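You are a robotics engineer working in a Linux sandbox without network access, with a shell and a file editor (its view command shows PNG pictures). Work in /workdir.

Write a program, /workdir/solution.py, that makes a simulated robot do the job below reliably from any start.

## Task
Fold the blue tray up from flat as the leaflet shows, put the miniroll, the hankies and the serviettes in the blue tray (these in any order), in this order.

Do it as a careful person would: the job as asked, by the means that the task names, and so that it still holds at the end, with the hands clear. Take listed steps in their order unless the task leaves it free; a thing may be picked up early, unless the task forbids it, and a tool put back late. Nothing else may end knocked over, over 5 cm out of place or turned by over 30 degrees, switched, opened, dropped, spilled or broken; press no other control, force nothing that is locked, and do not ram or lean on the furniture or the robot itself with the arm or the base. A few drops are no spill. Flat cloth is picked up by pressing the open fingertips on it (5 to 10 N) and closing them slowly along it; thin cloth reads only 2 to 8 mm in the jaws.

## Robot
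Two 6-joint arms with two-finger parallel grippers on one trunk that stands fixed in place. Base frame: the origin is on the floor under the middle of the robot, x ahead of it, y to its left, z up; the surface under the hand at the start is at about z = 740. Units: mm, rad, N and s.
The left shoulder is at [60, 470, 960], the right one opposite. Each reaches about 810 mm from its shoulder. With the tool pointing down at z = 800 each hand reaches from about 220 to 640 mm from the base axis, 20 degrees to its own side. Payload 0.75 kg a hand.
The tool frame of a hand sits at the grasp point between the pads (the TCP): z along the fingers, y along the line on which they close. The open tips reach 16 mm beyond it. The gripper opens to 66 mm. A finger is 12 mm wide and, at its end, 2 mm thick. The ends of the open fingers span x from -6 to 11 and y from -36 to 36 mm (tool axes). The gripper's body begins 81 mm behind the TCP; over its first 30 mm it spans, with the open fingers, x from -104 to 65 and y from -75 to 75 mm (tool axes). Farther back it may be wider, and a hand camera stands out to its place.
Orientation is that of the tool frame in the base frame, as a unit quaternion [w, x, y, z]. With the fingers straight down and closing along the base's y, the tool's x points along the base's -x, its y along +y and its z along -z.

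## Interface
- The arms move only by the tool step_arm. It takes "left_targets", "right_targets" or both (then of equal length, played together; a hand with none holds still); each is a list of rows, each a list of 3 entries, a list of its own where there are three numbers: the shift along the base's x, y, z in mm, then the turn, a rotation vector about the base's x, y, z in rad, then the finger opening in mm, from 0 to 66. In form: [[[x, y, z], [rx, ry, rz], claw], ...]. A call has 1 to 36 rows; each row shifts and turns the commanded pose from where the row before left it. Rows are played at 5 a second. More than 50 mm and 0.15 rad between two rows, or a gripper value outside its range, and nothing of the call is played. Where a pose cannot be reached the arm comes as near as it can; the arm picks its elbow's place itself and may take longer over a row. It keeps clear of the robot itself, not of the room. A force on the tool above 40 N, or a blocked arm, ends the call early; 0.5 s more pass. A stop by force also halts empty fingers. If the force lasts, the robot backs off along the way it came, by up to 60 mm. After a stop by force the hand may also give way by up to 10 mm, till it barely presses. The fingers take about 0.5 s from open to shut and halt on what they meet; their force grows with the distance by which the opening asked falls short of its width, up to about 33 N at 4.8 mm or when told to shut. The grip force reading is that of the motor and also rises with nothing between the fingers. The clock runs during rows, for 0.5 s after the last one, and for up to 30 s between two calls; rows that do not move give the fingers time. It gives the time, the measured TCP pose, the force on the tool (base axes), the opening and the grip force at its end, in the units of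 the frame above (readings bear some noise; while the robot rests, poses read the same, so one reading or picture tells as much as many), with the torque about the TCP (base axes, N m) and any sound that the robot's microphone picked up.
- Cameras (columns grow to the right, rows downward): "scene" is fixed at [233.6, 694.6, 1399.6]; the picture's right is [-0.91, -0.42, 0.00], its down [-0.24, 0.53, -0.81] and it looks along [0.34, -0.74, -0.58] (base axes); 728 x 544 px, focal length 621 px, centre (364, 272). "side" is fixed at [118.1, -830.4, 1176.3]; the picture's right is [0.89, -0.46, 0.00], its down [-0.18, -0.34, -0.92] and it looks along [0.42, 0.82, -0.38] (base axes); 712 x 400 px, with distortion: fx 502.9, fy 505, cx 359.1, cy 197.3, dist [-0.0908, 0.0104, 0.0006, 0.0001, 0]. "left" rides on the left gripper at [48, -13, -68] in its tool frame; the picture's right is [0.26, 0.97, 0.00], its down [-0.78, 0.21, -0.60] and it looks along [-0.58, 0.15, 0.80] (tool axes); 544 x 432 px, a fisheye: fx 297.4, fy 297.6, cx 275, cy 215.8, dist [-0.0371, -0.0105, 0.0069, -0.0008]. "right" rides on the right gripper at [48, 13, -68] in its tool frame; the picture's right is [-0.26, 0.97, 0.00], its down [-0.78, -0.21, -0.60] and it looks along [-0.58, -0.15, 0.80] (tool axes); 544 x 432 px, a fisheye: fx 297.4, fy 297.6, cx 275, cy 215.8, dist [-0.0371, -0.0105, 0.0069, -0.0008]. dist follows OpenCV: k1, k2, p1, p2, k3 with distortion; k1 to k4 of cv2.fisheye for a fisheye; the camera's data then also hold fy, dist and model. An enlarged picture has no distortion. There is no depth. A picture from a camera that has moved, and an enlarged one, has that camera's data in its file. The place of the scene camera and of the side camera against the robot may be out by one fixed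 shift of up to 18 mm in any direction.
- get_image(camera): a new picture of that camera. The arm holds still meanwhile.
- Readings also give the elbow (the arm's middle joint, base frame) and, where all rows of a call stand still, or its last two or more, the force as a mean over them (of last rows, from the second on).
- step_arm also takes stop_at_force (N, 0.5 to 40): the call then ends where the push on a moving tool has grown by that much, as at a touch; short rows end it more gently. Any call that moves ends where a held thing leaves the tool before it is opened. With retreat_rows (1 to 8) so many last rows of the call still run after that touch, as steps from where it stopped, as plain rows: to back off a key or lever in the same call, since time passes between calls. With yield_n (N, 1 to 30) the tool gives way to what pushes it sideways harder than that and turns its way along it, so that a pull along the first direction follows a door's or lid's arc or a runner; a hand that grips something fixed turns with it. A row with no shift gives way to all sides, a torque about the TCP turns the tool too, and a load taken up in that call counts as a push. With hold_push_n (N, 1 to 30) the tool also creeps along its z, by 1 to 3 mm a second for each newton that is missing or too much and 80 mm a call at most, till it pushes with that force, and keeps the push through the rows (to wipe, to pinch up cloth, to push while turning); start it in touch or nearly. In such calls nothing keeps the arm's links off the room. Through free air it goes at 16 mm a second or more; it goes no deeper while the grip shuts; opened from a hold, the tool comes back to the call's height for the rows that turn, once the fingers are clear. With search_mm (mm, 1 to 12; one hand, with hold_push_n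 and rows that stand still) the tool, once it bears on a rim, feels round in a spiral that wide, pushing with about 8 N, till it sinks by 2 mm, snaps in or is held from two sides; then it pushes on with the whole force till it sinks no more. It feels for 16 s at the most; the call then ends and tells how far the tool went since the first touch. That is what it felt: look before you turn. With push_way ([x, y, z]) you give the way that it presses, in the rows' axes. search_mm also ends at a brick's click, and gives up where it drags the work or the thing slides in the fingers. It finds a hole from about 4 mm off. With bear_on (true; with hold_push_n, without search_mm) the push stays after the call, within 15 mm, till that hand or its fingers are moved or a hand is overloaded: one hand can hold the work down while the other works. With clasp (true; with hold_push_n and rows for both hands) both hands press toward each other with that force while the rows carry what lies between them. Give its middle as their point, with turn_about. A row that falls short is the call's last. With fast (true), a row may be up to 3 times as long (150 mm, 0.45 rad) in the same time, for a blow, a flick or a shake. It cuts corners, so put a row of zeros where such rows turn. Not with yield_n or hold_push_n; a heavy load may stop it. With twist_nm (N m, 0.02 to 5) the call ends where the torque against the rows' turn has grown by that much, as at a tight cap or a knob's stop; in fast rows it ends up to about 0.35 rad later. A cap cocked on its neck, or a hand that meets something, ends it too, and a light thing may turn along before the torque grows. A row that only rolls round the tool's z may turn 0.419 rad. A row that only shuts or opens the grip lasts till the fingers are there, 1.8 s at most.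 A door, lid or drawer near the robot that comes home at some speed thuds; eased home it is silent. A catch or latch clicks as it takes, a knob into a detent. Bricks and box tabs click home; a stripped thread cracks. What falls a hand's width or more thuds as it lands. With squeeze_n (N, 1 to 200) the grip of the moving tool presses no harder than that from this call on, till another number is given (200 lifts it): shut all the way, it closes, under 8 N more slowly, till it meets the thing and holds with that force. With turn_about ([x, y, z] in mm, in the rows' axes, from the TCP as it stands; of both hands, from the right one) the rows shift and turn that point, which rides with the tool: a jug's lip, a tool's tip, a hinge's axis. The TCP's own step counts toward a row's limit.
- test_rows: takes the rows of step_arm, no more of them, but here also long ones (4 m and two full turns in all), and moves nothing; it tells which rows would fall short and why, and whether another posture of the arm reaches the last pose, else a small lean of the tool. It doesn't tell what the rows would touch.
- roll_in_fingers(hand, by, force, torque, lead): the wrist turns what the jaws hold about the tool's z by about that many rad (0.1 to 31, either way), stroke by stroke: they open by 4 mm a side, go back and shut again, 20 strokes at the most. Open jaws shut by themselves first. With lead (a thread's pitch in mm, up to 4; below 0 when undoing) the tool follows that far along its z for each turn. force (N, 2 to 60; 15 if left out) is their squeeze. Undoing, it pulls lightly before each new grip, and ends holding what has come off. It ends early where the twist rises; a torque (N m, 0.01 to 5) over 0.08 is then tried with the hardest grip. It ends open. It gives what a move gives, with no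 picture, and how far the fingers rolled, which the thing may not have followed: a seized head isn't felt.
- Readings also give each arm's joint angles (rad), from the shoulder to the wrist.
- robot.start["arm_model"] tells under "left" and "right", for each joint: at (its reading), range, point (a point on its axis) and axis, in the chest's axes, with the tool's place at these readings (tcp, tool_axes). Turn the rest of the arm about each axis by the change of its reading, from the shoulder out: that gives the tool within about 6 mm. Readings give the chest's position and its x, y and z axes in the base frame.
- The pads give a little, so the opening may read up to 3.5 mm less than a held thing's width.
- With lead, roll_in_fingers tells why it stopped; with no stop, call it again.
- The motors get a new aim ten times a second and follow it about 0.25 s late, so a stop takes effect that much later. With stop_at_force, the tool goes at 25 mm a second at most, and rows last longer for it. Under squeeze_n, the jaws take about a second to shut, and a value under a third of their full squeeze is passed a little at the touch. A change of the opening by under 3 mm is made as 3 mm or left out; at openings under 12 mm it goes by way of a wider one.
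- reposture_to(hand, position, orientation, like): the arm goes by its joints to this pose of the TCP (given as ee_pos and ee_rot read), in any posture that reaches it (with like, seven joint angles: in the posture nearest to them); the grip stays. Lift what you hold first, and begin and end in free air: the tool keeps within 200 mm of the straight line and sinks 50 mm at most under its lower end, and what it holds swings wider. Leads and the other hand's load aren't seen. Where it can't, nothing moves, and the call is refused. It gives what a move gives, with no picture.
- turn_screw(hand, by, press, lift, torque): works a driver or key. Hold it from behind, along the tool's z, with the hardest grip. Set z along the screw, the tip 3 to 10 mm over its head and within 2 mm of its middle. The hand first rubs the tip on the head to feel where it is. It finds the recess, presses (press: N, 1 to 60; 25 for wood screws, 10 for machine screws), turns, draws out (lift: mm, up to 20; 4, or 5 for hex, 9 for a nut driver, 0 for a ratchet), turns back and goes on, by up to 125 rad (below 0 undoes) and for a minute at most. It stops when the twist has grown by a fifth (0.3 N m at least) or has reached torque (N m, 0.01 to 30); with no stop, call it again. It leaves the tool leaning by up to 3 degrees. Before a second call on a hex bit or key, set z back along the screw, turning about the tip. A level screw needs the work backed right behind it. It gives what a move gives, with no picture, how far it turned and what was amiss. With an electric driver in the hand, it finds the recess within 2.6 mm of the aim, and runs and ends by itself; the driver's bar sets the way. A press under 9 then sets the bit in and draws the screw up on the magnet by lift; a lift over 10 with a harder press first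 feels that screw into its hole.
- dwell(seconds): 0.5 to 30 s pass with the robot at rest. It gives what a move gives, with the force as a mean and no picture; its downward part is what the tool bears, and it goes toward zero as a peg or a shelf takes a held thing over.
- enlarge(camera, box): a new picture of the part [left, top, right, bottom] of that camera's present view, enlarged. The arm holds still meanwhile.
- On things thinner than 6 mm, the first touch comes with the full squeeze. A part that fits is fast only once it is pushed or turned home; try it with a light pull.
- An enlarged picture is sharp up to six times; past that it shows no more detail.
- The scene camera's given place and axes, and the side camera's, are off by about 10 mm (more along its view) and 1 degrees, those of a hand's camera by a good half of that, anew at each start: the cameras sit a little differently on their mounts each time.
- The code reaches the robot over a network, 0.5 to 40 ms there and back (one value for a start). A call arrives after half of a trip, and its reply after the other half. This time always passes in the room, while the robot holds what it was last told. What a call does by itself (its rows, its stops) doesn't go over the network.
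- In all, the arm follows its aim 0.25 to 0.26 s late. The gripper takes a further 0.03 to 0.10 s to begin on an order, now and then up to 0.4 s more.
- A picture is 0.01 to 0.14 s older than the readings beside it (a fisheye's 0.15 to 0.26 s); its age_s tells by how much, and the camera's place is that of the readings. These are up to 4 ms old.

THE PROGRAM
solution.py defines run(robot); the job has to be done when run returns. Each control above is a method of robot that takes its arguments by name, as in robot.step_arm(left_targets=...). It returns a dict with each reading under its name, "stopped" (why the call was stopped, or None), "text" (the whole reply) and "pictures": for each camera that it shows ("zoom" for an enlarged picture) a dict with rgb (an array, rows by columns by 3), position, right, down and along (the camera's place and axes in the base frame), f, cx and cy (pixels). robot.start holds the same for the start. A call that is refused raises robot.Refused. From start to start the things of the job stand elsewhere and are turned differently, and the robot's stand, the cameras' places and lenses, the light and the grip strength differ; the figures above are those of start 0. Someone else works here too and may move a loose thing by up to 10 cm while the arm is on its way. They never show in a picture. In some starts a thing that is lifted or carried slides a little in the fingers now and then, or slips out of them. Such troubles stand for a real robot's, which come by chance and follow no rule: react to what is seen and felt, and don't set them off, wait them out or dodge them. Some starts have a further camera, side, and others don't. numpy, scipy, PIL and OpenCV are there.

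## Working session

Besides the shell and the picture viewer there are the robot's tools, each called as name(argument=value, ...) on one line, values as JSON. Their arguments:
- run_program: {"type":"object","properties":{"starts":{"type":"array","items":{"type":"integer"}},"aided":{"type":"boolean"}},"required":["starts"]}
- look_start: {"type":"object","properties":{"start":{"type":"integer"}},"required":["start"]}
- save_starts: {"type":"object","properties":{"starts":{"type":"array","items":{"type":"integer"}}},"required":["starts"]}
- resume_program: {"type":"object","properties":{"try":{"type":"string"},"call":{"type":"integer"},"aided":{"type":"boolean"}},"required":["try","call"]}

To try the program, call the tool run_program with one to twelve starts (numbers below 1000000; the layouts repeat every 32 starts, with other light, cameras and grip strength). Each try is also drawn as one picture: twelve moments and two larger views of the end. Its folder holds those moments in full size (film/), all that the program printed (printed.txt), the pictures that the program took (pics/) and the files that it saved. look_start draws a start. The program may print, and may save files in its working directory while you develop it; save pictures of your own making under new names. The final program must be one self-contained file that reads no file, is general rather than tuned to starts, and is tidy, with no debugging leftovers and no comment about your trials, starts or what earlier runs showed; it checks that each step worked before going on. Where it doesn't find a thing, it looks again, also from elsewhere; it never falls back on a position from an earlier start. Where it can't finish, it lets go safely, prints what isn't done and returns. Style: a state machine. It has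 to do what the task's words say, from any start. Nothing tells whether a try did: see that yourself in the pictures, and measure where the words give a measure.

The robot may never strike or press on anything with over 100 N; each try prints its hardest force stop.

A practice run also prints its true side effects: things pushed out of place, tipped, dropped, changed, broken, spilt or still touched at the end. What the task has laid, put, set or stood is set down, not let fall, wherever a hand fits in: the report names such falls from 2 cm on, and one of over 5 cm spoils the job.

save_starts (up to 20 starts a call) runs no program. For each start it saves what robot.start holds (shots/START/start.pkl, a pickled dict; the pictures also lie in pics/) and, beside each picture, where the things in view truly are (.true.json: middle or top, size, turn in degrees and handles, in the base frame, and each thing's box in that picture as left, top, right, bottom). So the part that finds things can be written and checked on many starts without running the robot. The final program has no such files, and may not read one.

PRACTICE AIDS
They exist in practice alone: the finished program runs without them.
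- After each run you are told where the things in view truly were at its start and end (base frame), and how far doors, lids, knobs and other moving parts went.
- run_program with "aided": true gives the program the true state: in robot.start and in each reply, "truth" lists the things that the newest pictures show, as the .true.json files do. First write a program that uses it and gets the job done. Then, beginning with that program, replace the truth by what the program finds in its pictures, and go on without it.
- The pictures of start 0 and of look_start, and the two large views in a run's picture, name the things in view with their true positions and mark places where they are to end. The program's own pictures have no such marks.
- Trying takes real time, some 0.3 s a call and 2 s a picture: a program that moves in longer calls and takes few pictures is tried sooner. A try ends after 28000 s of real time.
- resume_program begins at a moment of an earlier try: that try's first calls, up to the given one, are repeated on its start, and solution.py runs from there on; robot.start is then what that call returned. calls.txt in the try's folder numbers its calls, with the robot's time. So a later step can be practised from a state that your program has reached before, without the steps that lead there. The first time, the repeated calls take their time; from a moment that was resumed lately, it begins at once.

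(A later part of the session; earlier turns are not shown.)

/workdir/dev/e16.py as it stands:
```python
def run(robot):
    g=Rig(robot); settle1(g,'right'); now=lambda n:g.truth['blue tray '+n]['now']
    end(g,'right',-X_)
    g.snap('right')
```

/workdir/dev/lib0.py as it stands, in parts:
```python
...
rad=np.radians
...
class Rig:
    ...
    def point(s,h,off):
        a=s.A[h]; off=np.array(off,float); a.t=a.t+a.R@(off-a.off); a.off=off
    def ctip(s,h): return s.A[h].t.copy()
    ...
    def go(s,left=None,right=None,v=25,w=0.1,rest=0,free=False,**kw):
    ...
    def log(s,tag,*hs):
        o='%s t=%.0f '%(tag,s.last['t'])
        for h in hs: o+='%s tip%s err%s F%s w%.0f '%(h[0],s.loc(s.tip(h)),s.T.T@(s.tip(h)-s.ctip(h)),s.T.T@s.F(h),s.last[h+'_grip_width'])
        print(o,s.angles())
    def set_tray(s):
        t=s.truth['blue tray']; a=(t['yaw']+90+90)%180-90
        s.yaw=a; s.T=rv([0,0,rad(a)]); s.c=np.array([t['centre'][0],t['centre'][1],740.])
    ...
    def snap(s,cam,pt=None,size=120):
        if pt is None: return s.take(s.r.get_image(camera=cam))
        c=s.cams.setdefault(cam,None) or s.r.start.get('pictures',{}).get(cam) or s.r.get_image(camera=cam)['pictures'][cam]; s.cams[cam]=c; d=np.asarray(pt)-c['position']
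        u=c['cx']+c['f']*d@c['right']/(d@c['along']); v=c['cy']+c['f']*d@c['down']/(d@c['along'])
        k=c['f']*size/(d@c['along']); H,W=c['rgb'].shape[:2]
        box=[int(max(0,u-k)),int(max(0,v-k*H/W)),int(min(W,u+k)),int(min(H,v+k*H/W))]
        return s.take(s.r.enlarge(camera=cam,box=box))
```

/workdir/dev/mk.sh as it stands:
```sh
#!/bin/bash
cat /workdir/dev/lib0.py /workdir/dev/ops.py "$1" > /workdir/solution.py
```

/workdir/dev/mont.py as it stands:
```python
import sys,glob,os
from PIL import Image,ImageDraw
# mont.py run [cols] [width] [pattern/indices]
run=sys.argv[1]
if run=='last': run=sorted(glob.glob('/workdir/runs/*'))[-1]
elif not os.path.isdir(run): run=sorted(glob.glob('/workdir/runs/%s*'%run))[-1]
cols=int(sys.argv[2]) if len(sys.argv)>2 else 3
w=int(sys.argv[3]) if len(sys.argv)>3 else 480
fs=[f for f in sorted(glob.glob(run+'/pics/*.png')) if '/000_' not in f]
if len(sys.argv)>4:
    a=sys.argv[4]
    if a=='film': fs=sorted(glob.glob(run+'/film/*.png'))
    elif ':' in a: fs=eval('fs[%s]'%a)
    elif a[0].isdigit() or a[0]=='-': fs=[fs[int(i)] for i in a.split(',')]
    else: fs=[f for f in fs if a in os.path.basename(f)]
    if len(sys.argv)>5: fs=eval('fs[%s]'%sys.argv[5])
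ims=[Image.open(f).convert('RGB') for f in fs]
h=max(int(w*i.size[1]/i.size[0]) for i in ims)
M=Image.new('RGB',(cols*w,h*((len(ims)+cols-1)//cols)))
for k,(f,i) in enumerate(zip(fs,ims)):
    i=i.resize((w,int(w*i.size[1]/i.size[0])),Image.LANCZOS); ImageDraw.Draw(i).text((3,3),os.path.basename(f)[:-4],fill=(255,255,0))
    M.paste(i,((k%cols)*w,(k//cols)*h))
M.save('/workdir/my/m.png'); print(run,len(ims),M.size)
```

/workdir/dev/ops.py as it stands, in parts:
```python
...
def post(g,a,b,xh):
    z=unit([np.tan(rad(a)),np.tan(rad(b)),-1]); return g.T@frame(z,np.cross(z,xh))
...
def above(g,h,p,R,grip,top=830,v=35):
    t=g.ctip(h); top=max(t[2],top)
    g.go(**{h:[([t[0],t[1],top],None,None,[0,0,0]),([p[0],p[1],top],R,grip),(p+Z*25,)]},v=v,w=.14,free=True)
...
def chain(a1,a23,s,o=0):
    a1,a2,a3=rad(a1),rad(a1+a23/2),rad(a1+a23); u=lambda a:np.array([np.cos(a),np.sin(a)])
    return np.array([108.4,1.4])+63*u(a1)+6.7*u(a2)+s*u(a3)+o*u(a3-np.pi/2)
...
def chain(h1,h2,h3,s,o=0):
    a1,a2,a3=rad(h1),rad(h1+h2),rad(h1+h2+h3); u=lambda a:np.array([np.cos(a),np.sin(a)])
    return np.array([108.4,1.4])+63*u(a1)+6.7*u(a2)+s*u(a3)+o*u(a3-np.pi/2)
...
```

View /workdir/start0/pics/000_scene.png

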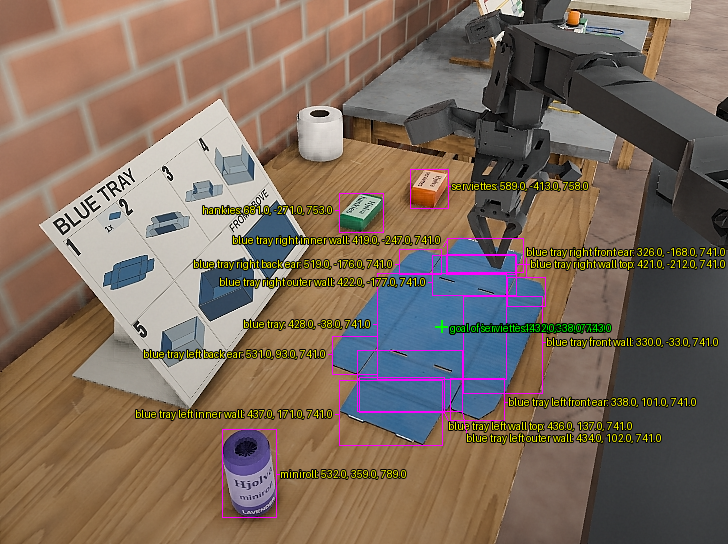

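```bash
cd /workdir; for r in 038 039 040; do echo == $r; cat runs/${r}_*/printed.txt | cut -c1-330 | tail -32; done
```

```text
== 038
over136 t=180 r tip[-27.9 -61.   36.6] err[ 3.3 -1.  -3.1] F[-8.3 -2.4  4.5] w66  fw=139.1 bw=74.4 lfe=-12.7 lbe=-5.8 rfe=-12.7 rbe=-5.8 riw~14.4 | [405.0, -38.0, 741.0] -94.0 t0
overend t=182 r tip[-22.7 -61.1  29.8] err[ 1.8 -1.1 -2.5] F[-7.1 -3.8 16.2] w66  fw=147.9 bw=74.4 lfe=-29.6 lbe=-5.8 rfe=-29.6 rbe=-5.8 riw~14.4 | [405.0, -38.0, 741.0] -94.0 t0
dwelt t=190 r tip[-20.7 -61.2  27.1] err[ 3.8 -1.2 -5.2] F[-5.2  0.3 10.5] w66  fw=151.7 bw=74.4 lfe=-47.2 lbe=-5.8 rfe=-47.2 rbe=-5.8 riw~14.4 | [405.0, -38.0, 741.0] -94.0 t0
overed t=192  fw=89.9 bw=74.4 lfe=-23.7 lbe=-5.8 rfe=-23.7 rbe=-5.8 riw~14.4 | [405.0, -38.0, 741.0] -94.0 t0
L t=192 l tip[26.3 62.   2.3] err[-0.5  0.1  0.9] F[-0.7  0.3 24.8] w24  fw=89.9 bw=74.4 lfe=-23.7 lbe=-5.8 rfe=-23.7 rbe=-5.8 riw~14.4 | [405.0, -38.0, 741.0] -94.0 t0
hold t=199 l tip[-27.2  59.9   2.5] err[ 0.8 -0.1  1. ] F[-3.2  3.3 23.4] w24  fw=89.8 bw=74.4 lfe=-23.7 lbe=-5.8 rfe=-23.7 rbe=-5.8 riw~14.4 | [405.0, -38.0, 741.0] -94.0 t0
over136 t=205 r tip[ 25.6 -72.6  40.1] err[-5.6 -2.6  0.4] F[11.3  8.  -0.3] w66  fw=89.8 bw=138.5 lfe=-23.7 lbe=-8.4 rfe=-23.7 rbe=-8.4 riw=14.4 | [405.0, -39.0, 741.0] -94.0 t0
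overend t=206 r tip[ 20.2 -72.6  33.9] err[-3.3 -2.6  3.1] F[ 8.9  5.8 14.4] w66  fw=89.8 bw=146.3 lfe=-23.7 lbe=-24.5 rfe=-23.7 rbe=-24.5 riw=14.4 | [405.0, -39.0, 741.0] -94.0 t0
dwelt t=215 r tip[ 13.4 -74.4  24.9] err[-10.1  -4.4  -5.8] F[6.2 4.1 6.9] w66  fw=86.7 bw=157.2 lfe=-23.7 lbe=-65.5 rfe=-23.7 rbe=-65.5 riw=14.4 | [404.0, -39.0, 741.0] -95.0 t0
overed t=217  fw=86.1 bw=92.7 lfe=-23.7 lbe=-33.9 rfe=-23.7 rbe=-33.9 riw~14.4 | [404.0, -39.0, 741.0] -95.0 t0
L t=217 l tip[-27.9  60.1   2.5] err[ 0.2 -0.5  1. ] F[-1.3  3.3 24.2] w24  fw=86.1 bw=92.7 lfe=-23.7 lbe=-33.9 rfe=-23.7 rbe=-33.9 riw~14.4 | [404.0, -39.0, 741.0] -95.0 t0
hold t=224 l tip[ 1.7 62.7  2.7] err[ 1.7 -2.3  1. ] F[-3.   3.  23.5] w56  fw=84.1 bw=92.1 lfe=-23.7 lbe=-33.9 rfe=-23.7 rbe=-33.9 riw~14.4 | [401.0, -38.0, 741.0] -93.0 t0
ear -1 -1 margin 0.34
earin t=227 r tip[ -70.8 -136.9   45.2] err[3.5 1.3 1.9] F[-2.9 -4.4  2.3] w44  fw=84.1 bw=92.1 lfe=-23.7 lbe=-33.9 rfe=-23.7 rbe~-33.9 riw=14.4 | [401.0, -38.0, 741.0] -93.0 t0
eargrip t=230 r tip[ -71.2 -136.5   45.2] err[3.1 1.7 1.9] F[-4.1 -4.7  3.9] w2  fw=91.4 bw=92.1 lfe=-23.7 lbe=-33.9 rfe=-8.6 rbe~-33.9 riw=14.4 | [401.0, -38.0, 741.0] -93.0 t0
eartop t=235 r tip[-52.1 -74.8  44.2] err[ 1.8 -1.1  0.6] F[2.3 2.7 8.4] w3  fw=88.1 bw=92.1 lfe=-23.7 lbe=-33.8 rfe=149.6 rbe=-33.9 riw~14.4 | [401.0, -38.0, 741.0] -93.0 t0
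eared t=240  fw=88.5 bw=92.1 lfe=-23.7 lbe=-33.8 rfe=78.6 rbe=-33.9 riw~14.4 | [401.0, -38.0, 741.0] -93.0 t0
ear 1 1 margin 0.41
earin t=245 r tip[  75.3 -137.4   38.7] err[ 1.   0.9 -4.6] F[ 8.6  8.1 -3.9] w44  fw=88.4 bw=92.1 lfe=-23.7 lbe=-33.8 rfe=78.6 rbe=-33.9 riw=14.4 | [401.0, -38.0, 741.0] -93.0 t0
eargrip t=248 r tip[  74.7 -137.9   39.1] err[ 0.4  0.4 -4.2] F[9.9 7.8 0. ] w2  fw=88.4 bw=89.6 lfe=-23.7 lbe=-33.8 rfe=78.6 rbe=-14.2 riw=14.4 | [401.0, -38.0, 741.0] -93.0 t0
eartop t=253 r tip[ 50.9 -74.4  40.1] err[-3.1 -0.6 -3.5] F[-9.7 -7.7  0.6] w2  fw=88.4 bw=85.3 lfe=-23.7 lbe=-33.8 rfe=78.6 rbe=149.8 riw~14.4 | [401.0, -38.0, 741.0] -93.0 t0
eared t=257  fw=88.4 bw=86.0 lfe=-23.7 lbe=-33.8 rfe=78.6 rbe=76.3 riw~14.4 | [401.0, -38.0, 741.0] -93.0 t0
end15 t=266 r tip[   1.2 -208.    57.1] err[ 1.2 -0.7 -1.4] F[-1.  -2.  -5.9] w0  fw=88.4 bw=86.0 lfe=-23.7 lbe=-33.8 rfe=78.6 rbe=76.3 row=12.9 rwt=11.7 riw=35.9 | [401.0, -38.0, 741.0] -93.0 t0
e1 t=270 r tip[   2.3 -144.7   82.7] err[ 2.3 -3.  -1.5] F[-4.6 -5.9  3.1] w66  fw=83.5 bw=81.8 lfe=-23.7 lbe=-33.8 rfe=83.6 rbe=82.5 row=57.5 rwt=13.7 riw=65.3 | [401.0, -38.0, 741.0] -93.0 t0
e2 t=272 r tip[   2.1 -108.9   64. ] err[ 2.1 -0.3 -0.9] F[-5.3 -6.4  3.5] w66  fw=83.3 bw=81.8 lfe=-23.7 lbe=-33.8 rfe=87.4 rbe=87.1 row=77.4 rwt=13.7 riw=87.0 | [401.0, -38.0, 741.0] -93.0 t0
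e3 t=275 r tip[ -0.1 -92.1  41. ] err[-0.1  2.1 -1.9] F[-5.3 -5.   2.3] w58  fw=83.3 bw=81.9 lfe=-23.7 lbe=-33.8 rfe=88.9 rbe=88.7 row=85.8 rwt=10.6 riw=114.6 | [401.0, -38.0, 741.0] -93.0 t0
   !! stopped in row 8 (right hand): the held thing left the tool; the commanded pose is now the measured one
e4 t=278 r tip[ -1.6 -96.3  22. ] err[0. 0. 0.] F[-1.3 -1.5  0.2] w30  fw=83.5 bw=83.4 lfe=-23.7 lbe=-33.8 rfe=89.9 rbe=89.9 row=90.4 rwt=26.2 riw=129.5 | [401.0, -38.0, 741.0] -93.0 t0
   !! stopped in row 4 (right hand): the held thing left the tool; the commanded pose is now the measured one
e5 t=280 r tip[  0.8 -99.7  17.9] err[0. 0. 0.] F[-1.4 -1.5  0.1] w19  fw=83.7 bw=83.6 lfe=-23.7 lbe=-33.8 rfe=89.9 rbe=89.9 row=90.3 rwt=44.8 riw=122.9 | [402.0, -38.0, 741.0] -93.0 t0
pinch t=282 r tip[   1.2 -105.7   16.9] err[ 1.2 -0.7 -7.1] F[-3.3 -3.8  1.2] w8  fw=83.8 bw=83.7 lfe=-23.7 lbe=-33.8 rfe=90.0 rbe=90.0 row=90.5 rwt=57.5 riw=122.0 | [401.0, -39.0, 742.0] -92.0 t0
ended t=284  fw=85.6 bw=86.3 lfe=-23.7 lbe=-33.6 rfe=83.6 rbe=84.1 row=50.2 rwt=26.1 riw=71.8 | [400.0, -46.0, 741.0] -92.0 t0
== 039
eartop t=236 r tip[-57.1 -67.4  48.4] err[1.5 2.7 0.9] F[ 7.2 12.9 -3.4] w2  fw=89.0 bw=92.1 lfe=-23.7 lbe=-33.8 rfe=161.4 rbe=-33.9 riw~14.4 | [401.0, -38.0, 741.0] -93.0 t0
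dwelt t=240 r tip[-57.7 -67.9  48.4] err[0.9 2.2 0.9] F[ 9.  13.7 -5.6] w2  fw=88.5 bw=92.1 lfe=-23.7 lbe=-33.8 rfe=161.5 rbe=-33.9 riw~14.4 | [401.0, -38.0, 741.0] -93.0 t0
eared t=244  fw=88.3 bw=92.1 lfe=-23.7 lbe=-33.8 rfe=93.8 rbe=-33.9 riw=14.4 | [401.0, -38.0, 741.0] -93.0 t0
eartop t=255 r tip[ 52.2 -70.6  42.5] err[-6.4 -0.5 -5. ] F[-8.8 -8.4  2.9] w2  fw=88.3 bw=86.7 lfe=-23.7 lbe=-33.8 rfe=93.8 rbe=157.3 riw~14.4 | [400.0, -39.0, 741.0] -94.0 t0
dwelt t=259 r tip[ 52.5 -70.3  42.6] err[-6.1 -0.3 -4.9] F[-5.1 -5.7  2.4] w2  fw=88.3 bw=86.5 lfe=-23.7 lbe=-33.8 rfe=93.8 rbe=157.6 riw~14.4 | [400.0, -38.0, 741.0] -94.0 t0
eared t=263  fw=88.3 bw=88.3 lfe=-23.7 lbe=-33.8 rfe=93.8 rbe=90.4 riw=14.4 | [400.0, -38.0, 741.0] -94.0 t0
end15 t=271 r tip[   2.  -208.5   58.4] err[ 2.  -0.5  0.9] F[-1.3 -1.7 -5.8] w0  fw=88.3 bw=88.3 lfe=-23.7 lbe=-33.8 rfe=93.8 rbe=90.3 row=12.7 rwt=11.9 riw=36.2 | [400.0, -38.0, 741.0] -94.0 t0
e1 t=277 r tip[  1.  -92.6  87.9] err[ 1.  -0.8 -2.3] F[-5.6 -5.6  3.2] w0  fw=88.3 bw=88.3 lfe=-23.7 lbe=-33.8 rfe=93.8 rbe=90.3 row=90.4 rwt=8.1 riw=38.0 | [400.0, -38.0, 741.0] -94.0 t0
e2 t=278 r tip[  1.9 -89.4  79.3] err[ 1.9  0.4 -0.5] F[-8.8 -9.4  8.9] w16  fw=88.3 bw=88.3 lfe=-23.7 lbe=-33.8 rfe=93.8 rbe=91.8 row=90.5 rwt=20.2 riw=50.0 | [400.0, -38.0, 741.0] -94.0 t0
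e3 t=279 r tip[  1.3 -85.8  73.5] err[1.3 9.2 8.5] F[-9.  -6.  15.7] w37  fw=88.3 bw=88.3 lfe=-23.7 lbe=-33.8 rfe=94.0 rbe=91.4 row=80.3 rwt=74.2 riw=41.4 | [400.0, -38.0, 741.0] -93.0 t0
e4 t=280 r tip[  0.9 -80.7  69.5] err[ 0.9 12.9 15.8] F[-6.9 -5.6 20.7] w37  fw=90.0 bw=88.3 lfe=-23.7 lbe=-33.8 rfe=101.9 rbe=91.4 row=83.6 rwt=81.0 riw=34.6 | [400.0, -38.0, 741.0] -93.0 t0
e5 t=282 r tip[  1.  -78.   64.9] err[ 1.  15.7 24.8] F[-10.4  -8.7  31.2] w34  fw=91.4 bw=88.3 lfe=-23.7 lbe=-33.8 rfe=102.9 rbe=91.4 row=85.6 rwt=83.9 riw=34.4 | [401.0, -38.0, 741.0] -93.0 t0
e6 t=283 r tip[  1.4 -79.7  35.5] err[ 1.4 21.3 16.6] F[ 4.9 15.5 19.8] w11  fw=91.1 bw=88.3 lfe=-23.7 lbe=-33.8 rfe=89.6 rbe=89.5 row=89.0 rwt=87.8 riw=77.2 | [401.0, -38.0, 741.0] -93.0 t0
pinch t=284 r tip[ -1.  -84.5  30.9] err[-1.  20.5 11.9] F[ 9.6 19.5  4.5] w0  fw=91.1 bw=88.3 lfe=-23.7 lbe=-33.8 rfe=89.5 rbe=89.5 row=88.6 rwt=87.4 riw=68.9 | [400.0, -38.0, 741.0] -93.0 t0
seat t=286 r tip[ -1.9 -83.3  28. ] err[-1.9 21.7 13. ] F[ 5.8 17.3 27.9] w0  fw=91.1 bw=88.3 lfe=-23.7 lbe=-33.8 rfe=89.5 rbe=89.5 row=88.7 rwt=89.3 riw=67.1 | [400.0, -39.0, 741.0] -94.0 t0
ended t=289  fw=90.3 bw=88.3 lfe=-23.6 lbe=-33.8 rfe=89.3 rbe=89.4 row=58.8 rwt=59.2 riw=44.6 | [395.0, -50.0, 741.0] -94.0 t0
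== 040
end15 t=273 r tip[  -0.6 -208.2   57.3] err[-0.6 -0.3 -0.2] F[-0.9 -1.3 -5.5] w0  fw=88.3 bw=88.3 lfe=-23.7 lbe=-33.8 rfe=93.8 rbe=90.3 row=12.0 rwt=12.2 riw=37.2 | [401.0, -38.0, 741.0] -93.0 t0
e1 t=277 r tip[  -1.1 -128.1   76.2] err[-1.1  1.6 -2.5] F[-6.  -6.6  2. ] w66  fw=88.3 bw=88.3 lfe=-23.7 lbe=-33.8 rfe=93.8 rbe=90.3 row=61.5 rwt=14.0 riw=84.0 | [401.0, -38.0, 741.0] -93.0 t0
e2 t=278 r tip[  -2.8 -128.6   65. ] err[-2.8 -0.4 -7.4] F[-3.3 -6.3  2.8] w66  fw=88.3 bw=88.3 lfe=-23.7 lbe=-33.8 rfe=93.8 rbe=90.3 row=57.0 rwt=12.6 riw=101.9 | [401.0, -38.0, 741.0] -93.0 t0
e3 t=280 r tip[  -2.3 -129.7   62.8] err[-2.3 -3.6 -4.1] F[ -8.  -10.1  16.1] w65  fw=88.3 bw=88.3 lfe=-23.7 lbe=-33.8 rfe=95.5 rbe=92.7 row=54.9 rwt=11.9 riw=107.2 | [401.0, -38.0, 741.0] -93.0 t0
e4 t=281 r tip[  -1.6 -128.6   63.8] err[-1.6 -4.4  3.8] F[-12.5 -10.4  26.2] w65  fw=88.3 bw=88.2 lfe=-23.7 lbe=-33.8 rfe=101.5 rbe=99.1 row=55.8 rwt=11.1 riw=107.8 | [401.0, -38.0, 741.0] -93.0 t0
   !! stopped in row 5 (right hand): the force on the tool passed its limit at 40 N (the readings are from after the stop); the commanded pose is now the measured one
   !! stopped in row 4 (right hand): the force on the tool passed its limit at 40 N (the readings are from after the stop); the commanded pose is now the measured one
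   !! stopped in row 5 (right hand): the force on the tool passed its limit at 40 N (the readings are from after the stop); the commanded pose is now the measured one
e5 t=285 r tip[ 10.7 -97.9  63.6] err[0. 0. 0.] F[4.6 5.3 3.1] w44  fw=90.5 bw=90.5 lfe=-23.7 lbe=-33.8 rfe=108.5 rbe=106.1 row=65.2 rwt=8.8 riw=108.7 | [413.0, -22.0, 741.0] -93.0 t0
   !! stopped in row 5 (right hand): the force on the tool passed its limit at 40 N (the readings are from after the stop); the commanded pose is now the measured one
   !! stopped in row 4 (right hand): the force on the tool passed its limit at 54 N (the readings are from after the stop); the commanded pose is now the measured one
   !! stopped in row 5 (right hand): the force on the tool passed its limit at 44 N (the readings are from after the stop); the commanded pose is now the measured one
e6 t=289 r tip[ 20.3 -97.2  63.7] err[0. 0. 0.] F[-0.3 -3.1  3.3] w14  fw=90.2 bw=90.6 lfe=-23.6 lbe=-33.6 rfe=91.8 rbe=88.4 row=50.5 rwt=6.5 riw=104.0 | [415.0, 5.0, 741.0] -90.0 t0
pinch t=293 r tip[  -4.8 -110.2    1.1] err[ -4.8  -5.2 -17.9] F[ 0.7 -0.3  3.6] w0  fw=90.1 bw=90.6 lfe=-23.6 lbe=-33.6 rfe=91.8 rbe=88.4 row=21.7 rwt=2.2 riw=77.3 | [413.0, 46.0, 741.0] -91.0 t0
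seat t=294 r tip[  -5.4 -111.2   -1. ] err[ -5.4  -6.2 -16. ] F[ 0.  -1.9 24.5] w0  fw=90.0 bw=90.6 lfe=-23.6 lbe=-33.6 rfe=91.8 rbe=88.4 row=19.8 rwt=2.4 riw=78.5 | [413.0, 46.0, 741.0] -92.0 t0
ended t=297  fw=90.0 bw=90.6 lfe=-23.6 lbe=-33.6 rfe=91.8 rbe=88.3 row=32.2 riw=63.4 | [415.0, 58.0, 741.0] -92.0 t0
```

```bash
cd /workdir
cat >> dev/ops.py <<'E'
def end(g,h,xh):
    P=g.P; sy=SIDE[h]; g.point(h,[0,0,16])
    RR=lambda l:post(g,0,-sy*l,xh)
    def key(p,l,w,f,F=(0,0)): return np.array([p[0]-f*w/2*np.cos(rad(l)),p[1]+f*w/2*np.sin(rad(l)),l,w,*F])
    def ch(h1,h2,h3,s,l,w,f,N=0,o=2.5):
        t=rad(h1+h2+h3); return key(chain(h1,h2,h3,s,o),l,w,f,(-N*np.sin(t),N*np.cos(t)))
    wp=lambda k:(P(0,sy*k[0],k[1]),RR(k[2]),round(k[3]),g.T@np.array([0,sy*k[4],k[5]]))
    cur=[None]
    def seg(tag,*K,v=7,pic=False,**kw):
        W=[]
        for b in K:
            a=cur[0]; n=int(max(1,np.ceil(np.hypot(*(b-a)[:2])/v),np.ceil(abs(b-a)[3]/9),np.ceil(abs(b-a)[2]/6)))
            W+=[wp(a+(b-a)*i/n) for i in range(1,n+1)]; cur[0]=b
        for i in range(3):
            r=g.go(**{h:W},v=v+1,w=.14,**kw)
            if not r['stopped']: break
            if 'passed its limit' in r['text']: g.log(tag+' STOP',h); raise SystemExit
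            W=W[-1:]
        g.log(tag,h)
        if pic: g.snap('side',P(0,sy*100,40),130)
    face=np.array([np.sin(rad(17)),np.cos(rad(17))])
    cur[0]=k=key((250,3),12,66,1); above(g,h,wp(k)[0],RR(12),66,850); g.go(**{h:[wp(k)]},v=6,free=True)
    seg('A',key((238,3),12,66,1),*[key(chain(*a,62,3)-14*face,12,66,1) for a in ((2,6,20),(6,9,25),(15,11,31))],v=5)
    seg('B',*[ch(a,11,c,48,12,66,1) for a,c in ((22,32),(35,33),(50,34),(65,35),(78,36),(90,38))],v=12,pic=True)
    seg('C',*[ch(a,b,c,48,l,66,1) for a,b,c,l in ((75,6,28,14),(60,3,22,16),(45,0,17,18),(38,0,14,18))],ch(40,0,17,15,18,66,1,o=14),v=16)
    seg('D',*[ch(a,b,c,15,l,66,1,N) for a,b,c,l,N in ((48,1,18,18,0),(62,3,20,14,1),(76,5,23,10,1),(90,10,28,6,3))],v=8,pic=True)
    seg('E1',ch(90,30,32,15,5,66,1,6),ch(90,50,35,15,4,66,1,6),v=3)
    seg('E2',ch(90,70,38,15,2,66,1,6),ch(90,90,42,15,0,66,1,6),v=3,pic=True)
    seg('E3',ch(90,95,48,15,0,66,1,8),v=3)
    seg('F1',ch(90,90,42,15,0,30,1,4),key((60,72),-4,30,-1),v=6)
    seg('F2',key((59,72),-8,66,-1),v=6,pic=True)
    seg('G1',*[ch(90,b,c,44,l,w,-1,N) for b,c,l,w,N in ((70,35,-6,62,1),(80,42,-3,56,1),(85,55,0,44,1))],v=7)
    seg('G2',*[ch(90,b,c,42,l,w,-1,N) for b,c,l,w,N in ((85,70,0,32,1),(85,82,0,21,0))],v=4,pic=True)
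    cur[0]=key((105,23),0,0,0); g.go(**{h:[wp(cur[0])]},v=3,squeeze_n=14,rest=1); g.log('pinch',h)
    seg('seat',key((105,15),0,0,0,(0,-10)),v=2,pic=True)
    g.go(**{h:[(None,None,None,[0,0,0]),(None,None,30),(None,),(g.ctip(h)+Z*70,)]},v=15,squeeze_n=200); g.log('ended'); g.set_tray(); g.snap('side',P(0,sy*100,40),130)
E
bash dev/mk.sh dev/e16.py
```

```text
(no output)
```

resume_program(try="039_start0", call=144, aided=true)

```text
start 0: the program ran to its end; ended at 294 s after 20 calls; force stops 1, the hardest at 45 N; side effects: smp tray is still touched; smp tray right inner is still touched; picture: runs/042_start0/film.png
truly, at the start (base frame, mm): blue tray middle [428.0, -38.0, 741.0], turned -92.0 degrees; miniroll middle [532.0, 359.0, 789.0], turned -37.0 degrees; blue tray inside top [432.0, -38.0, 743.0], turned -92.0 degrees; hankies middle [681.0, -271.0, 753.0], turned 89.0 degrees; serviettes middle [589.0, -413.0, 758.0], turned 93.0 degrees; blue tray left front ear middle [338.0, 101.0, 741.0], turned to 0.0 degrees (shut 90.0, open 0.0); blue tray right wall top middle [421.0, -212.0, 741.0], turned to 0.0 degrees (shut 90.0, open 0.0); blue tray right front ear middle [326.0, -168.0, 741.0], turned to 0.0 degrees (shut 90.0, open 0.0); blue tray right outer wall middle [422.0, -177.0, 741.0], turned to 0.0 degrees (shut 90.0, open 0.0); blue tray left wall top middle [436.0, 137.0, 741.0], turned to 0.0 degrees (shut 90.0, open 0.0); blue tray right inner wall middle [419.0, -247.0, 741.0], turned to 0.0 degrees (shut 90.0, open 0.0); blue tray left outer wall middle [434.0, 102.0, 741.0], turned to 0.0 degrees (shut 90.0, open 0.0); blue tray left inner wall middle [437.0, 171.0, 741.0], turned to 0.0 degrees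 (shut 90.0, open 0.0); blue tray front wall middle [330.0, -33.0, 741.0], turned to 0.0 degrees (shut 90.0, open 0.0); blue tray right back ear middle [519.0, -176.0, 741.0], turned to 0.0 degrees (shut 90.0, open 0.0); blue tray left back ear middle [531.0, 93.0, 741.0], turned to 0.0 degrees (shut 90.0, open 0.0)
truly, at the end (base frame, mm): blue tray middle [401.0, -38.0, 741.0], turned -93.0 degrees; miniroll middle [532.0, 359.0, 789.0], turned -37.0 degrees; blue tray inside top [405.0, -38.0, 743.0], turned -93.0 degrees; hankies middle [681.0, -271.0, 753.0], turned 89.0 degrees; serviettes middle [589.0, -413.0, 758.0], turned 93.0 degrees; blue tray right inner wall middle [394.0, -156.0, 800.0], turned to 28.1 degrees (shut 90.0, open 0.0); blue tray right back ear middle [433.0, -140.0, 773.0], turned to 98.8 degrees (shut 90.0, open 0.0); blue tray right front ear middle [357.0, -136.0, 773.0], turned to 98.8 degrees (shut 90.0, open 0.0); blue tray right wall top middle [392.0, -188.0, 789.0], turned to 90.0 degrees (shut 90.0, open 0.0); blue tray right outer wall middle [393.0, -168.0, 764.0], turned to 45.2 degrees (shut 90.0, open 0.0); blue tray left outer wall middle [409.0, 102.0, 742.0], turned to 0.1 degrees (shut 90.0, open 0.0); blue tray back wall middle [468.0, -42.0, 773.0], turned to 88.3 degrees (shut 90.0, open 0.0); blue tray left back ear middle [492.0, 87.0, 771.0], turned to -33.8 degrees (shut 90.0, open 0.0); blue tray front wall middle [333.0, -34.0, 773.0], turned to 88.3 degrees (shut 90.0, open 0.0); blue tray left wall top middle [411.0, 137.0, 742.0], turned to 0.0 degrees (shut 90.0, open 0.0); blue tray left front ear middle [329.0, 99.0, 771.0], turned to -23.6 degrees (shut 90.0, open 0.0)
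truly, parts that move: blue tray left front ear turns from 90 (shut) to 0 (open) degrees: 0 at the start, -23.7 to 0 on the way, -23.6 at the end; blue tray right wall top turns from 90 (shut) to 0 (open) degrees: 0 at the start, 0 to 99.3 on the way, 90 at the end; blue tray right front ear turns from 90 (shut) to 0 (open) degrees: 0 at the start, 0 to 98.8 on the way, 98.8 at the end; blue tray right outer wall turns from 90 (shut) to 0 (open) degrees: 0 at the start, 0 to 90.5 on the way, 45.2 at the end; blue tray left wall top turns from 90 (shut) to 0 (open) degrees: 0 at the start, 0 to 0 on the way, 0 at the end; blue tray right inner wall turns from 90 (shut) to 0 (open) degrees: 0 at the start, 0 to 58.8 on the way, 28.1 at the end; blue tray left outer wall turns from 90 (shut) to 0 (open) degrees: 0 at the start, 0 to 0.2 on the way, 0.1 at the end; blue tray left inner wall turns from 90 (shut) to 0 (open) degrees: 0 at the start, -0.1 to 0 on the way, -0.1 at the end
A t=273 r tip[   0.8 -175.7   62.7] err[ 0.8 -0.5 -1.7] F[-0.3 -1.  -6.3] w66  fw=88.3 bw=88.3 lfe=-23.7 lbe=-33.8 rfe=93.8 rbe=90.3 row=14.7 rwt=9.4 riw=30.8 | [400.0, -38.0, 741.0] -94.0 t0
B t=277 r tip[  2.4 -43.7 106.6] err[ 2.4 -3.5 -4.6] F[ -7.3 -10.4   0. ] w66  fw=88.3 bw=88.3 lfe=-23.7 lbe=-33.8 rfe=93.8 rbe=90.3 row=90.4 rwt=12.3 riw=34.0 | [400.0, -38.0, 741.0] -94.0 t0
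C t=280 r tip[   1.2 -148.6   60.1] err[ 1.2  1.7 -1.3] F[-5.1 -4.2  1.7] w66  fw=88.3 bw=88.3 lfe=-23.7 lbe=-33.8 rfe=93.8 rbe=90.3 row=43.1 riw=16.5 | [400.0, -38.0, 741.0] -94.0 t0
D t=283 r tip[ -0.3 -65.8  82.7] err[-0.3  1.4 -5.1] F[ -6.6 -12.9   3.8] w66  fw=88.3 bw=88.3 lfe=-23.7 lbe=-33.8 rfe=93.8 rbe=91.6 row=90.5 rwt=12.6 riw=28.8 | [400.0, -38.0, 741.0] -94.0 t0
E1 t=285 r tip[ -1.  -56.2  64.1] err[ -1.   -0.6 -10.7] F[-4.4 -5.9  7.3] w66  fw=88.3 bw=88.3 lfe=-23.7 lbe=-33.8 rfe=93.8 rbe=92.1 row=90.4 rwt=77.7 riw=30.9 | [400.0, -38.0, 741.0] -94.0 t0
E2 t=287 r tip[ -1.2 -61.7  51. ] err[-1.2 -5.8 -5.2] F[-4.5  0.1 12.6] w66  fw=88.3 bw=88.3 lfe=-23.7 lbe=-33.8 rfe=89.5 rbe=89.5 row=88.9 rwt=99.2 riw=54.0 | [400.0, -38.0, 741.0] -94.0 t0
E3 t=288 r tip[ -0.7 -63.1  50.5] err[-0.7 -5.4 -2.8] F[ 4.8 16.6 21.3] w64  fw=88.3 bw=88.3 lfe=-23.7 lbe=-33.8 rfe=89.5 rbe=89.5 row=89.0 rwt=99.3 riw=58.8 | [400.0, -38.0, 741.0] -94.0 t0
F1 t=290 r tip[  0.7 -75.3  69.9] err[ 0.7 -0.4 -3.1] F[-4.9 -7.5  0.8] w30  fw=88.4 bw=88.4 lfe=-23.6 lbe=-33.8 rfe=89.2 rbe=89.2 row=68.4 rwt=69.3 riw=31.8 | [400.0, -38.0, 741.0] -94.0 t0
F2 t=291 r tip[ -1.6 -93.7  71.3] err[-1.6 -2.  -5.3] F[ 4.8  5.6 -3.7] w66  fw=88.4 bw=88.4 lfe=-23.6 lbe=-33.8 rfe=89.2 rbe=89.2 row=49.4 rwt=56.8 riw=29.3 | [400.0, -38.0, 741.0] -94.0 t0
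   !! stopped in row 8 (right hand): the force on the tool passed its limit at 45 N (the readings are from after the stop); the commanded pose is now the measured one
G1 STOP t=294 r tip[  2.5 -97.4  58.9] err[0. 0. 0.] F[-2.5 -3.2  5.6] w44  fw=88.3 bw=88.3 lfe=-23.6 lbe=-33.8 rfe=98.8 rbe=98.8 row=45.2 rwt=90.1 riw=28.1 | [401.0, -38.0, 741.0] -93.0 t0
```

```bash
cd /workdir; cat runs/042_start0/calls.txt | tail -25 | cut -c1-150; python3 dev/mont.py last 3 520
```

```text
140 247.4 s step_arm
141 249.3 s step_arm
142 254.6 s step_arm
143 259.1 s dwell
144 262.9 s step_arm
145 263.8 s step_arm
146 264.6 s step_arm
147 265.3 s step_arm
148 267.4 s step_arm
149 268.9 s step_arm
150 272.9 s step_arm
151 276.8 s step_arm
152 276.8 s get_image
153 276.8 s enlarge
154 280.1 s step_arm
155 283.1 s step_arm
156 283.1 s enlarge
157 284.8 s step_arm
158 286.9 s step_arm
159 286.9 s enlarge
160 287.9 s step_arm
161 289.8 s step_arm
162 291.1 s step_arm
163 291.1 s enlarge
164 293.6 s step_arm
/workdir/runs/042_start0 5 (1560, 584)
```

View /workdir/my/m.png

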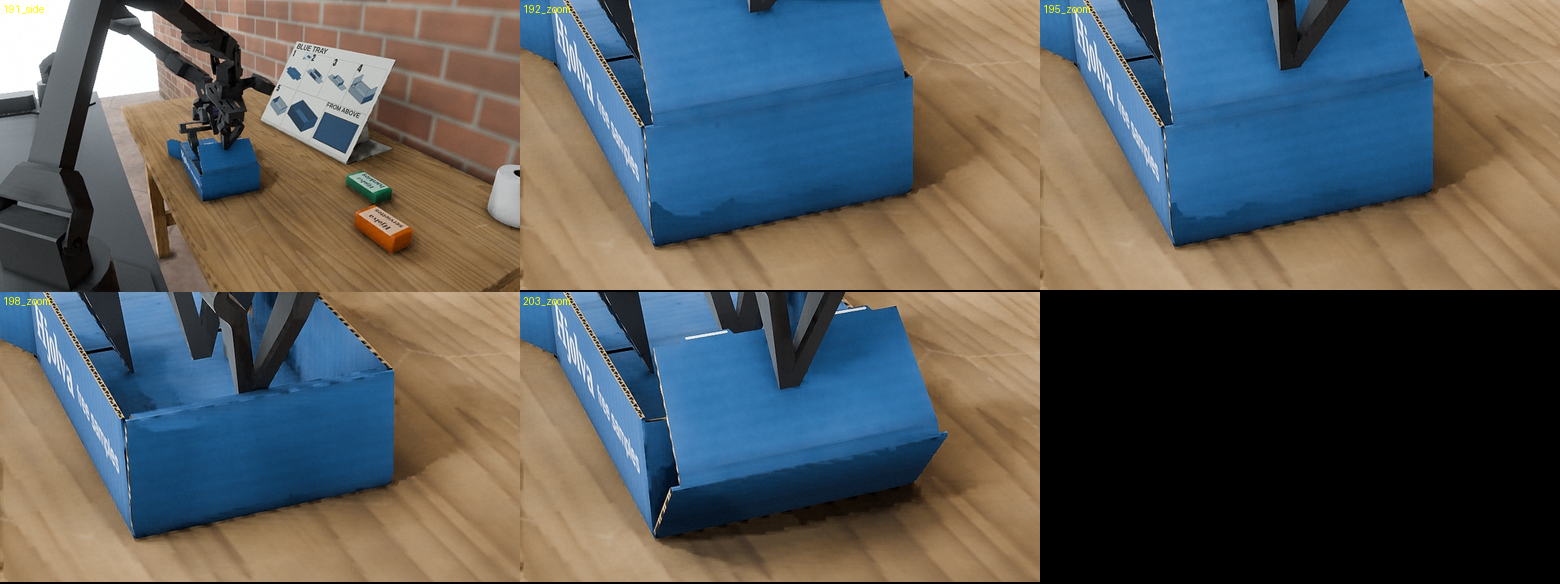

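```bash
cd /workdir
python3 - <<'E'
s=open('/workdir/dev/ops.py').read()
i=s.rindex("    seg('E1'"); j=s.rindex("    seg('G2'")
s=s[:i]+"""    seg('E1',ch(90,30,32,15,5,66,1,4),ch(90,50,35,15,4,66,1,4),v=3)
    seg('E2',ch(90,70,38,15,2,66,1,4),ch(90,88,42,15,0,66,1,4),v=3)
    seg('F1',ch(88,70,35,15,0,66,1,0),ch(70,62,30,18,0,66,1,0,o=12),key((112,120),0,66,1),v=12)
    seg('F2',key((132,120),0,66,-1),ch(48,52,26,46,0,66,-1,o=12),v=16,pic=True)
    seg('G0',*[ch(a,b,c,46,0,66,-1,N) for a,b,c,N in ((50,54,27,0),(65,58,31,1),(80,64,35,1),(90,72,40,1))],v=8,pic=True)
    seg('G1',*[ch(90,b,c,45,0,w,-1,1) for b,c,w in ((80,45,56),(85,55,44))],v=6)
"""+s[j:]
open('/workdir/dev/ops.py','w').write(s)
E
bash dev/mk.sh dev/e16.py
```

```text
(no output)
```

resume_program(try="039_start0", call=144, aided=true)

```text
start 0: the program ran to its end; ended at 302 s after 28 calls; force stops 0; side effects: smp tray is still touched; smp tray right inner is still touched; picture: runs/043_start0/film.png
truly, at the start (base frame, mm): blue tray middle [428.0, -38.0, 741.0], turned -92.0 degrees; miniroll middle [532.0, 359.0, 789.0], turned -37.0 degrees; blue tray inside top [432.0, -38.0, 743.0], turned -92.0 degrees; hankies middle [681.0, -271.0, 753.0], turned 89.0 degrees; serviettes middle [589.0, -413.0, 758.0], turned 93.0 degrees; blue tray left front ear middle [338.0, 101.0, 741.0], turned to 0.0 degrees (shut 90.0, open 0.0); blue tray right wall top middle [421.0, -212.0, 741.0], turned to 0.0 degrees (shut 90.0, open 0.0); blue tray right front ear middle [326.0, -168.0, 741.0], turned to 0.0 degrees (shut 90.0, open 0.0); blue tray right outer wall middle [422.0, -177.0, 741.0], turned to 0.0 degrees (shut 90.0, open 0.0); blue tray left wall top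 middle [436.0, 137.0, 741.0], turned to 0.0 degrees (shut 90.0, open 0.0); blue tray right inner wall middle [419.0, -247.0, 741.0], turned to 0.0 degrees (shut 90.0, open 0.0); blue tray left outer wall middle [434.0, 102.0, 741.0], turned to 0.0 degrees (shut 90.0, open 0.0); blue tray left inner wall middle [437.0, 171.0, 741.0], turned to 0.0 degrees (shut 90.0, open 0.0); blue tray front wall middle [330.0, -33.0, 741.0], turned to 0.0 degrees (shut 90.0, open 0.0); blue tray right back ear middle [519.0, -176.0, 741.0], turned to 0.0 degrees (shut 90.0, open 0.0); blue tray left back ear middle [531.0, 93.0, 741.0], turned to 0.0 degrees (shut 90.0, open 0.0)
truly, at the end (base frame, mm): blue tray middle [400.0, -38.0, 741.0], turned -94.0 degrees; miniroll middle [532.0, 359.0, 789.0], turned -37.0 degrees; blue tray inside top [404.0, -39.0, 743.0], turned -94.0 degrees; hankies middle [681.0, -271.0, 753.0], turned 89.0 degrees; serviettes middle [589.0, -413.0, 758.0], turned 93.0 degrees; blue tray right inner wall middle [393.0, -146.0, 812.0], turned to 40.1 degrees (shut 90.0, open 0.0); blue tray right wall top middle [391.0, -176.0, 799.0], turned to 60.4 degrees (shut 90.0, open 0.0); blue tray right outer wall middle [392.0, -162.0, 769.0], turned to 59.5 degrees (shut 90.0, open 0.0); blue tray left outer wall middle [409.0, 101.0, 742.0], turned to 0.1 degrees (shut 90.0, open 0.0); blue tray right back ear middle [431.0, -146.0, 773.0], turned to 89.2 degrees (shut 90.0, open 0.0); blue tray right front ear middle [356.0, -141.0, 773.0], turned to 89.2 degrees (shut 90.0, open 0.0); blue tray back wall middle [467.0, -43.0, 773.0], turned to 88.3 degrees (shut 90.0, open 0.0); blue tray left back ear middle [492.0, 86.0, 771.0], turned to -33.8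 degrees (shut 90.0, open 0.0); blue tray front wall middle [333.0, -34.0, 773.0], turned to 88.3 degrees (shut 90.0, open 0.0); blue tray left wall top middle [411.0, 136.0, 742.0], turned to 0.0 degrees (shut 90.0, open 0.0); blue tray left front ear middle [329.0, 99.0, 771.0], turned to -23.6 degrees (shut 90.0, open 0.0)
truly, parts that move: blue tray left front ear turns from 90 (shut) to 0 (open) degrees: 0 at the start, -23.7 to 0 on the way, -23.6 at the end; blue tray right wall top turns from 90 (shut) to 0 (open) degrees: 0 at the start, 0 to 98.7 on the way, 60.4 at the end; blue tray right front ear turns from 90 (shut) to 0 (open) degrees: 0 at the start, 0 to 93.8 on the way, 89.2 at the end; blue tray right outer wall turns from 90 (shut) to 0 (open) degrees: 0 at the start, 0 to 90.5 on the way, 59.5 at the end; blue tray left wall top turns from 90 (shut) to 0 (open) degrees: 0 at the start, 0 to 0 on the way, 0 at the end; blue tray right inner wall turns from 90 (shut) to 0 (open) degrees: 0 at the start, 0 to 65.9 on the way, 40.1 at the end; blue tray left outer wall turns from 90 (shut) to 0 (open) degrees: 0 at the start, 0 to 0.2 on the way, 0.1 at the end; blue tray left inner wall turns from 90 (shut) to 0 (open) degrees: 0 at the start, -0.1 to 0 on the way, -0.1 at the end
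33.8 rfe=93.8 rbe=90.3 row=14.5 rwt=9.5 riw=31.1 | [400.0, -38.0, 741.0] -94.0 t0
B t=277 r tip[  2.4 -43.1 106. ] err[ 2.4 -2.9 -5.2] F[ -7.5 -10.3   0.2] w66  fw=88.3 bw=88.3 lfe=-23.7 lbe=-33.8 rfe=93.8 rbe=90.3 row=90.4 rwt=12.6 riw=34.7 | [400.0, -38.0, 741.0] -94.0 t0
C t=280 r tip[   1.5 -148.8   60.3] err[ 1.5  1.5 -1.1] F[-5.  -4.3  1.7] w66  fw=88.3 bw=88.3 lfe=-23.7 lbe=-33.8 rfe=93.8 rbe=90.3 row=43.0 riw=16.5 | [400.0, -38.0, 741.0] -94.0 t0
D t=283 r tip[ -0.5 -65.8  82.4] err[-0.5  1.4 -5.4] F[ -6.8 -13.2   3.4] w66  fw=88.3 bw=88.3 lfe=-23.7 lbe=-33.8 rfe=93.8 rbe=91.9 row=90.5 rwt=12.6 riw=28.6 | [400.0, -38.0, 741.0] -94.0 t0
E1 t=285 r tip[ -1.  -56.4  67.2] err[-1.  -0.7 -7.6] F[-5.8 -7.2  7.3] w66  fw=88.3 bw=88.3 lfe=-23.7 lbe=-33.8 rfe=93.8 rbe=92.3 row=90.5 rwt=66.1 riw=31.7 | [400.0, -38.0, 741.0] -94.0 t0
E2 t=287 r tip[ -1.2 -58.4  53.9] err[-1.2 -2.8 -3. ] F[-6.3 -3.2 10.2] w66  fw=88.3 bw=88.3 lfe=-23.7 lbe=-33.8 rfe=89.5 rbe=89.5 row=88.6 rwt=98.7 riw=37.4 | [400.0, -38.0, 741.0] -94.0 t0
F1 t=289 r tip[  3.3 -78.3 114.8] err[ 3.3  0.7 -5.2] F[ 1.7  0.2 -5.1] w66  fw=88.3 bw=88.3 lfe=-23.7 lbe=-33.8 rfe=89.4 rbe=89.4 row=49.2 rwt=50.5 riw=17.2 | [400.0, -38.0, 741.0] -94.0 t0
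F2 t=291 r tip[  -0.5 -165.4   95.3] err[-0.5 -0.3 -3.8] F[0.5 1.  3.4] w66  fw=88.3 bw=88.3 lfe=-23.6 lbe=-33.8 rfe=89.4 rbe=89.4 row=49.2 rwt=50.5 riw=17.2 | [400.0, -38.0, 741.0] -94.0 t0
G0 t=294 r tip[  2.4 -92.3  48.4] err[ 2.4 -0.8 -3.2] F[-4.5 -6.3  3.4] w66  fw=88.3 bw=88.3 lfe=-23.6 lbe=-33.8 rfe=89.7 rbe=89.7 row=89.9 rwt=87.5 riw=26.0 | [400.0, -38.0, 741.0] -94.0 t0
G1 t=296 r tip[  0.  -95.3  28.2] err[ 0.  -2.4 -3.9] F[1.2 3.3 4.7] w44  fw=88.3 bw=88.3 lfe=-23.6 lbe=-33.8 rfe=89.5 rbe=89.5 row=88.7 rwt=98.2 riw=45.0 | [400.0, -38.0, 741.0] -94.0 t0
G2 t=297 r tip[ -0.6 -98.5  24.2] err[-0.6  1.9 -0.4] F[ 3.2  4.1 10.7] w23  fw=88.3 bw=88.3 lfe=-23.6 lbe=-33.8 rfe=89.5 rbe=89.5 row=89.1 rwt=98.1 riw=62.9 | [400.0, -38.0, 741.0] -94.0 t0
pinch t=298 r tip[ -0.6 -98.8  24.4] err[-0.6  6.2  1.4] F[ 7.9 10.4  0.2] w22  fw=88.3 bw=88.3 lfe=-23.6 lbe=-33.8 rfe=89.5 rbe=89.5 row=89.1 rwt=96.2 riw=65.4 | [400.0, -38.0, 741.0] -94.0 t0
seat t=299 r tip[ -0.2 -98.3  21.2] err[-0.2  6.7  6.2] F[-1.5  0.8 30.2] w23  fw=88.3 bw=88.3 lfe=-23.6 lbe=-33.8 rfe=89.5 rbe=89.5 row=89.1 rwt=95.9 riw=65.9 | [400.0, -38.0, 741.0] -94.0 t0
ended t=302  fw=88.3 bw=88.3 lfe=-23.6 lbe=-33.8 rfe=89.2 rbe=89.2 row=59.6 rwt=60.4 riw=40.1 | [400.0, -38.0, 741.0] -94.0 t0
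```

```bash
cd /workdir
python3 - <<'E'
s=open('/workdir/dev/ops.py').read()
j=s.rindex("    seg('G2'")
s=s[:j]+"""    seg('G2',*[ch(90,b,c,46,l,w,-1,N) for b,c,l,w,N in ((85,70,0,34,1),)],v=4)
    cur[0]=key((103,21),0,0,0); g.go(**{h:[wp(cur[0])]},v=3,rest=1); g.log('pinch',h)
    seg('up1',key((105,24),0,0,0),v=2)
    seg('up2',key((105,28),0,0,0),v=2)
    seg('up3',key((105,31),0,0,0),v=2)
    seg('seat1',key((105,22),0,0,0),v=2)
    seg('seat2',key((105,15),0,0,0),v=2,pic=True)
    g.go(**{h:[(None,None,None,[0,0,0]),(None,None,30),(None,),(g.ctip(h)+Z*70,)]},v=15,squeeze_n=200); g.log('ended'); g.set_tray(); g.snap('side',P(0,sy*100,40),130)
"""
s=s.replace("v=12,pic=True)\n    seg('C'","v=12)\n    seg('C'").replace("v=8,pic=True)\n    seg('E1'","v=8)\n    seg('E1'").replace("v=16,pic=True)","v=16)").replace("v=8,pic=True)\n    seg('G1'","v=8)\n    seg('G1'")
open('/workdir/dev/ops.py','w').write(s)
E
bash dev/mk.sh dev/e16.py
```

```text
(no output)
```

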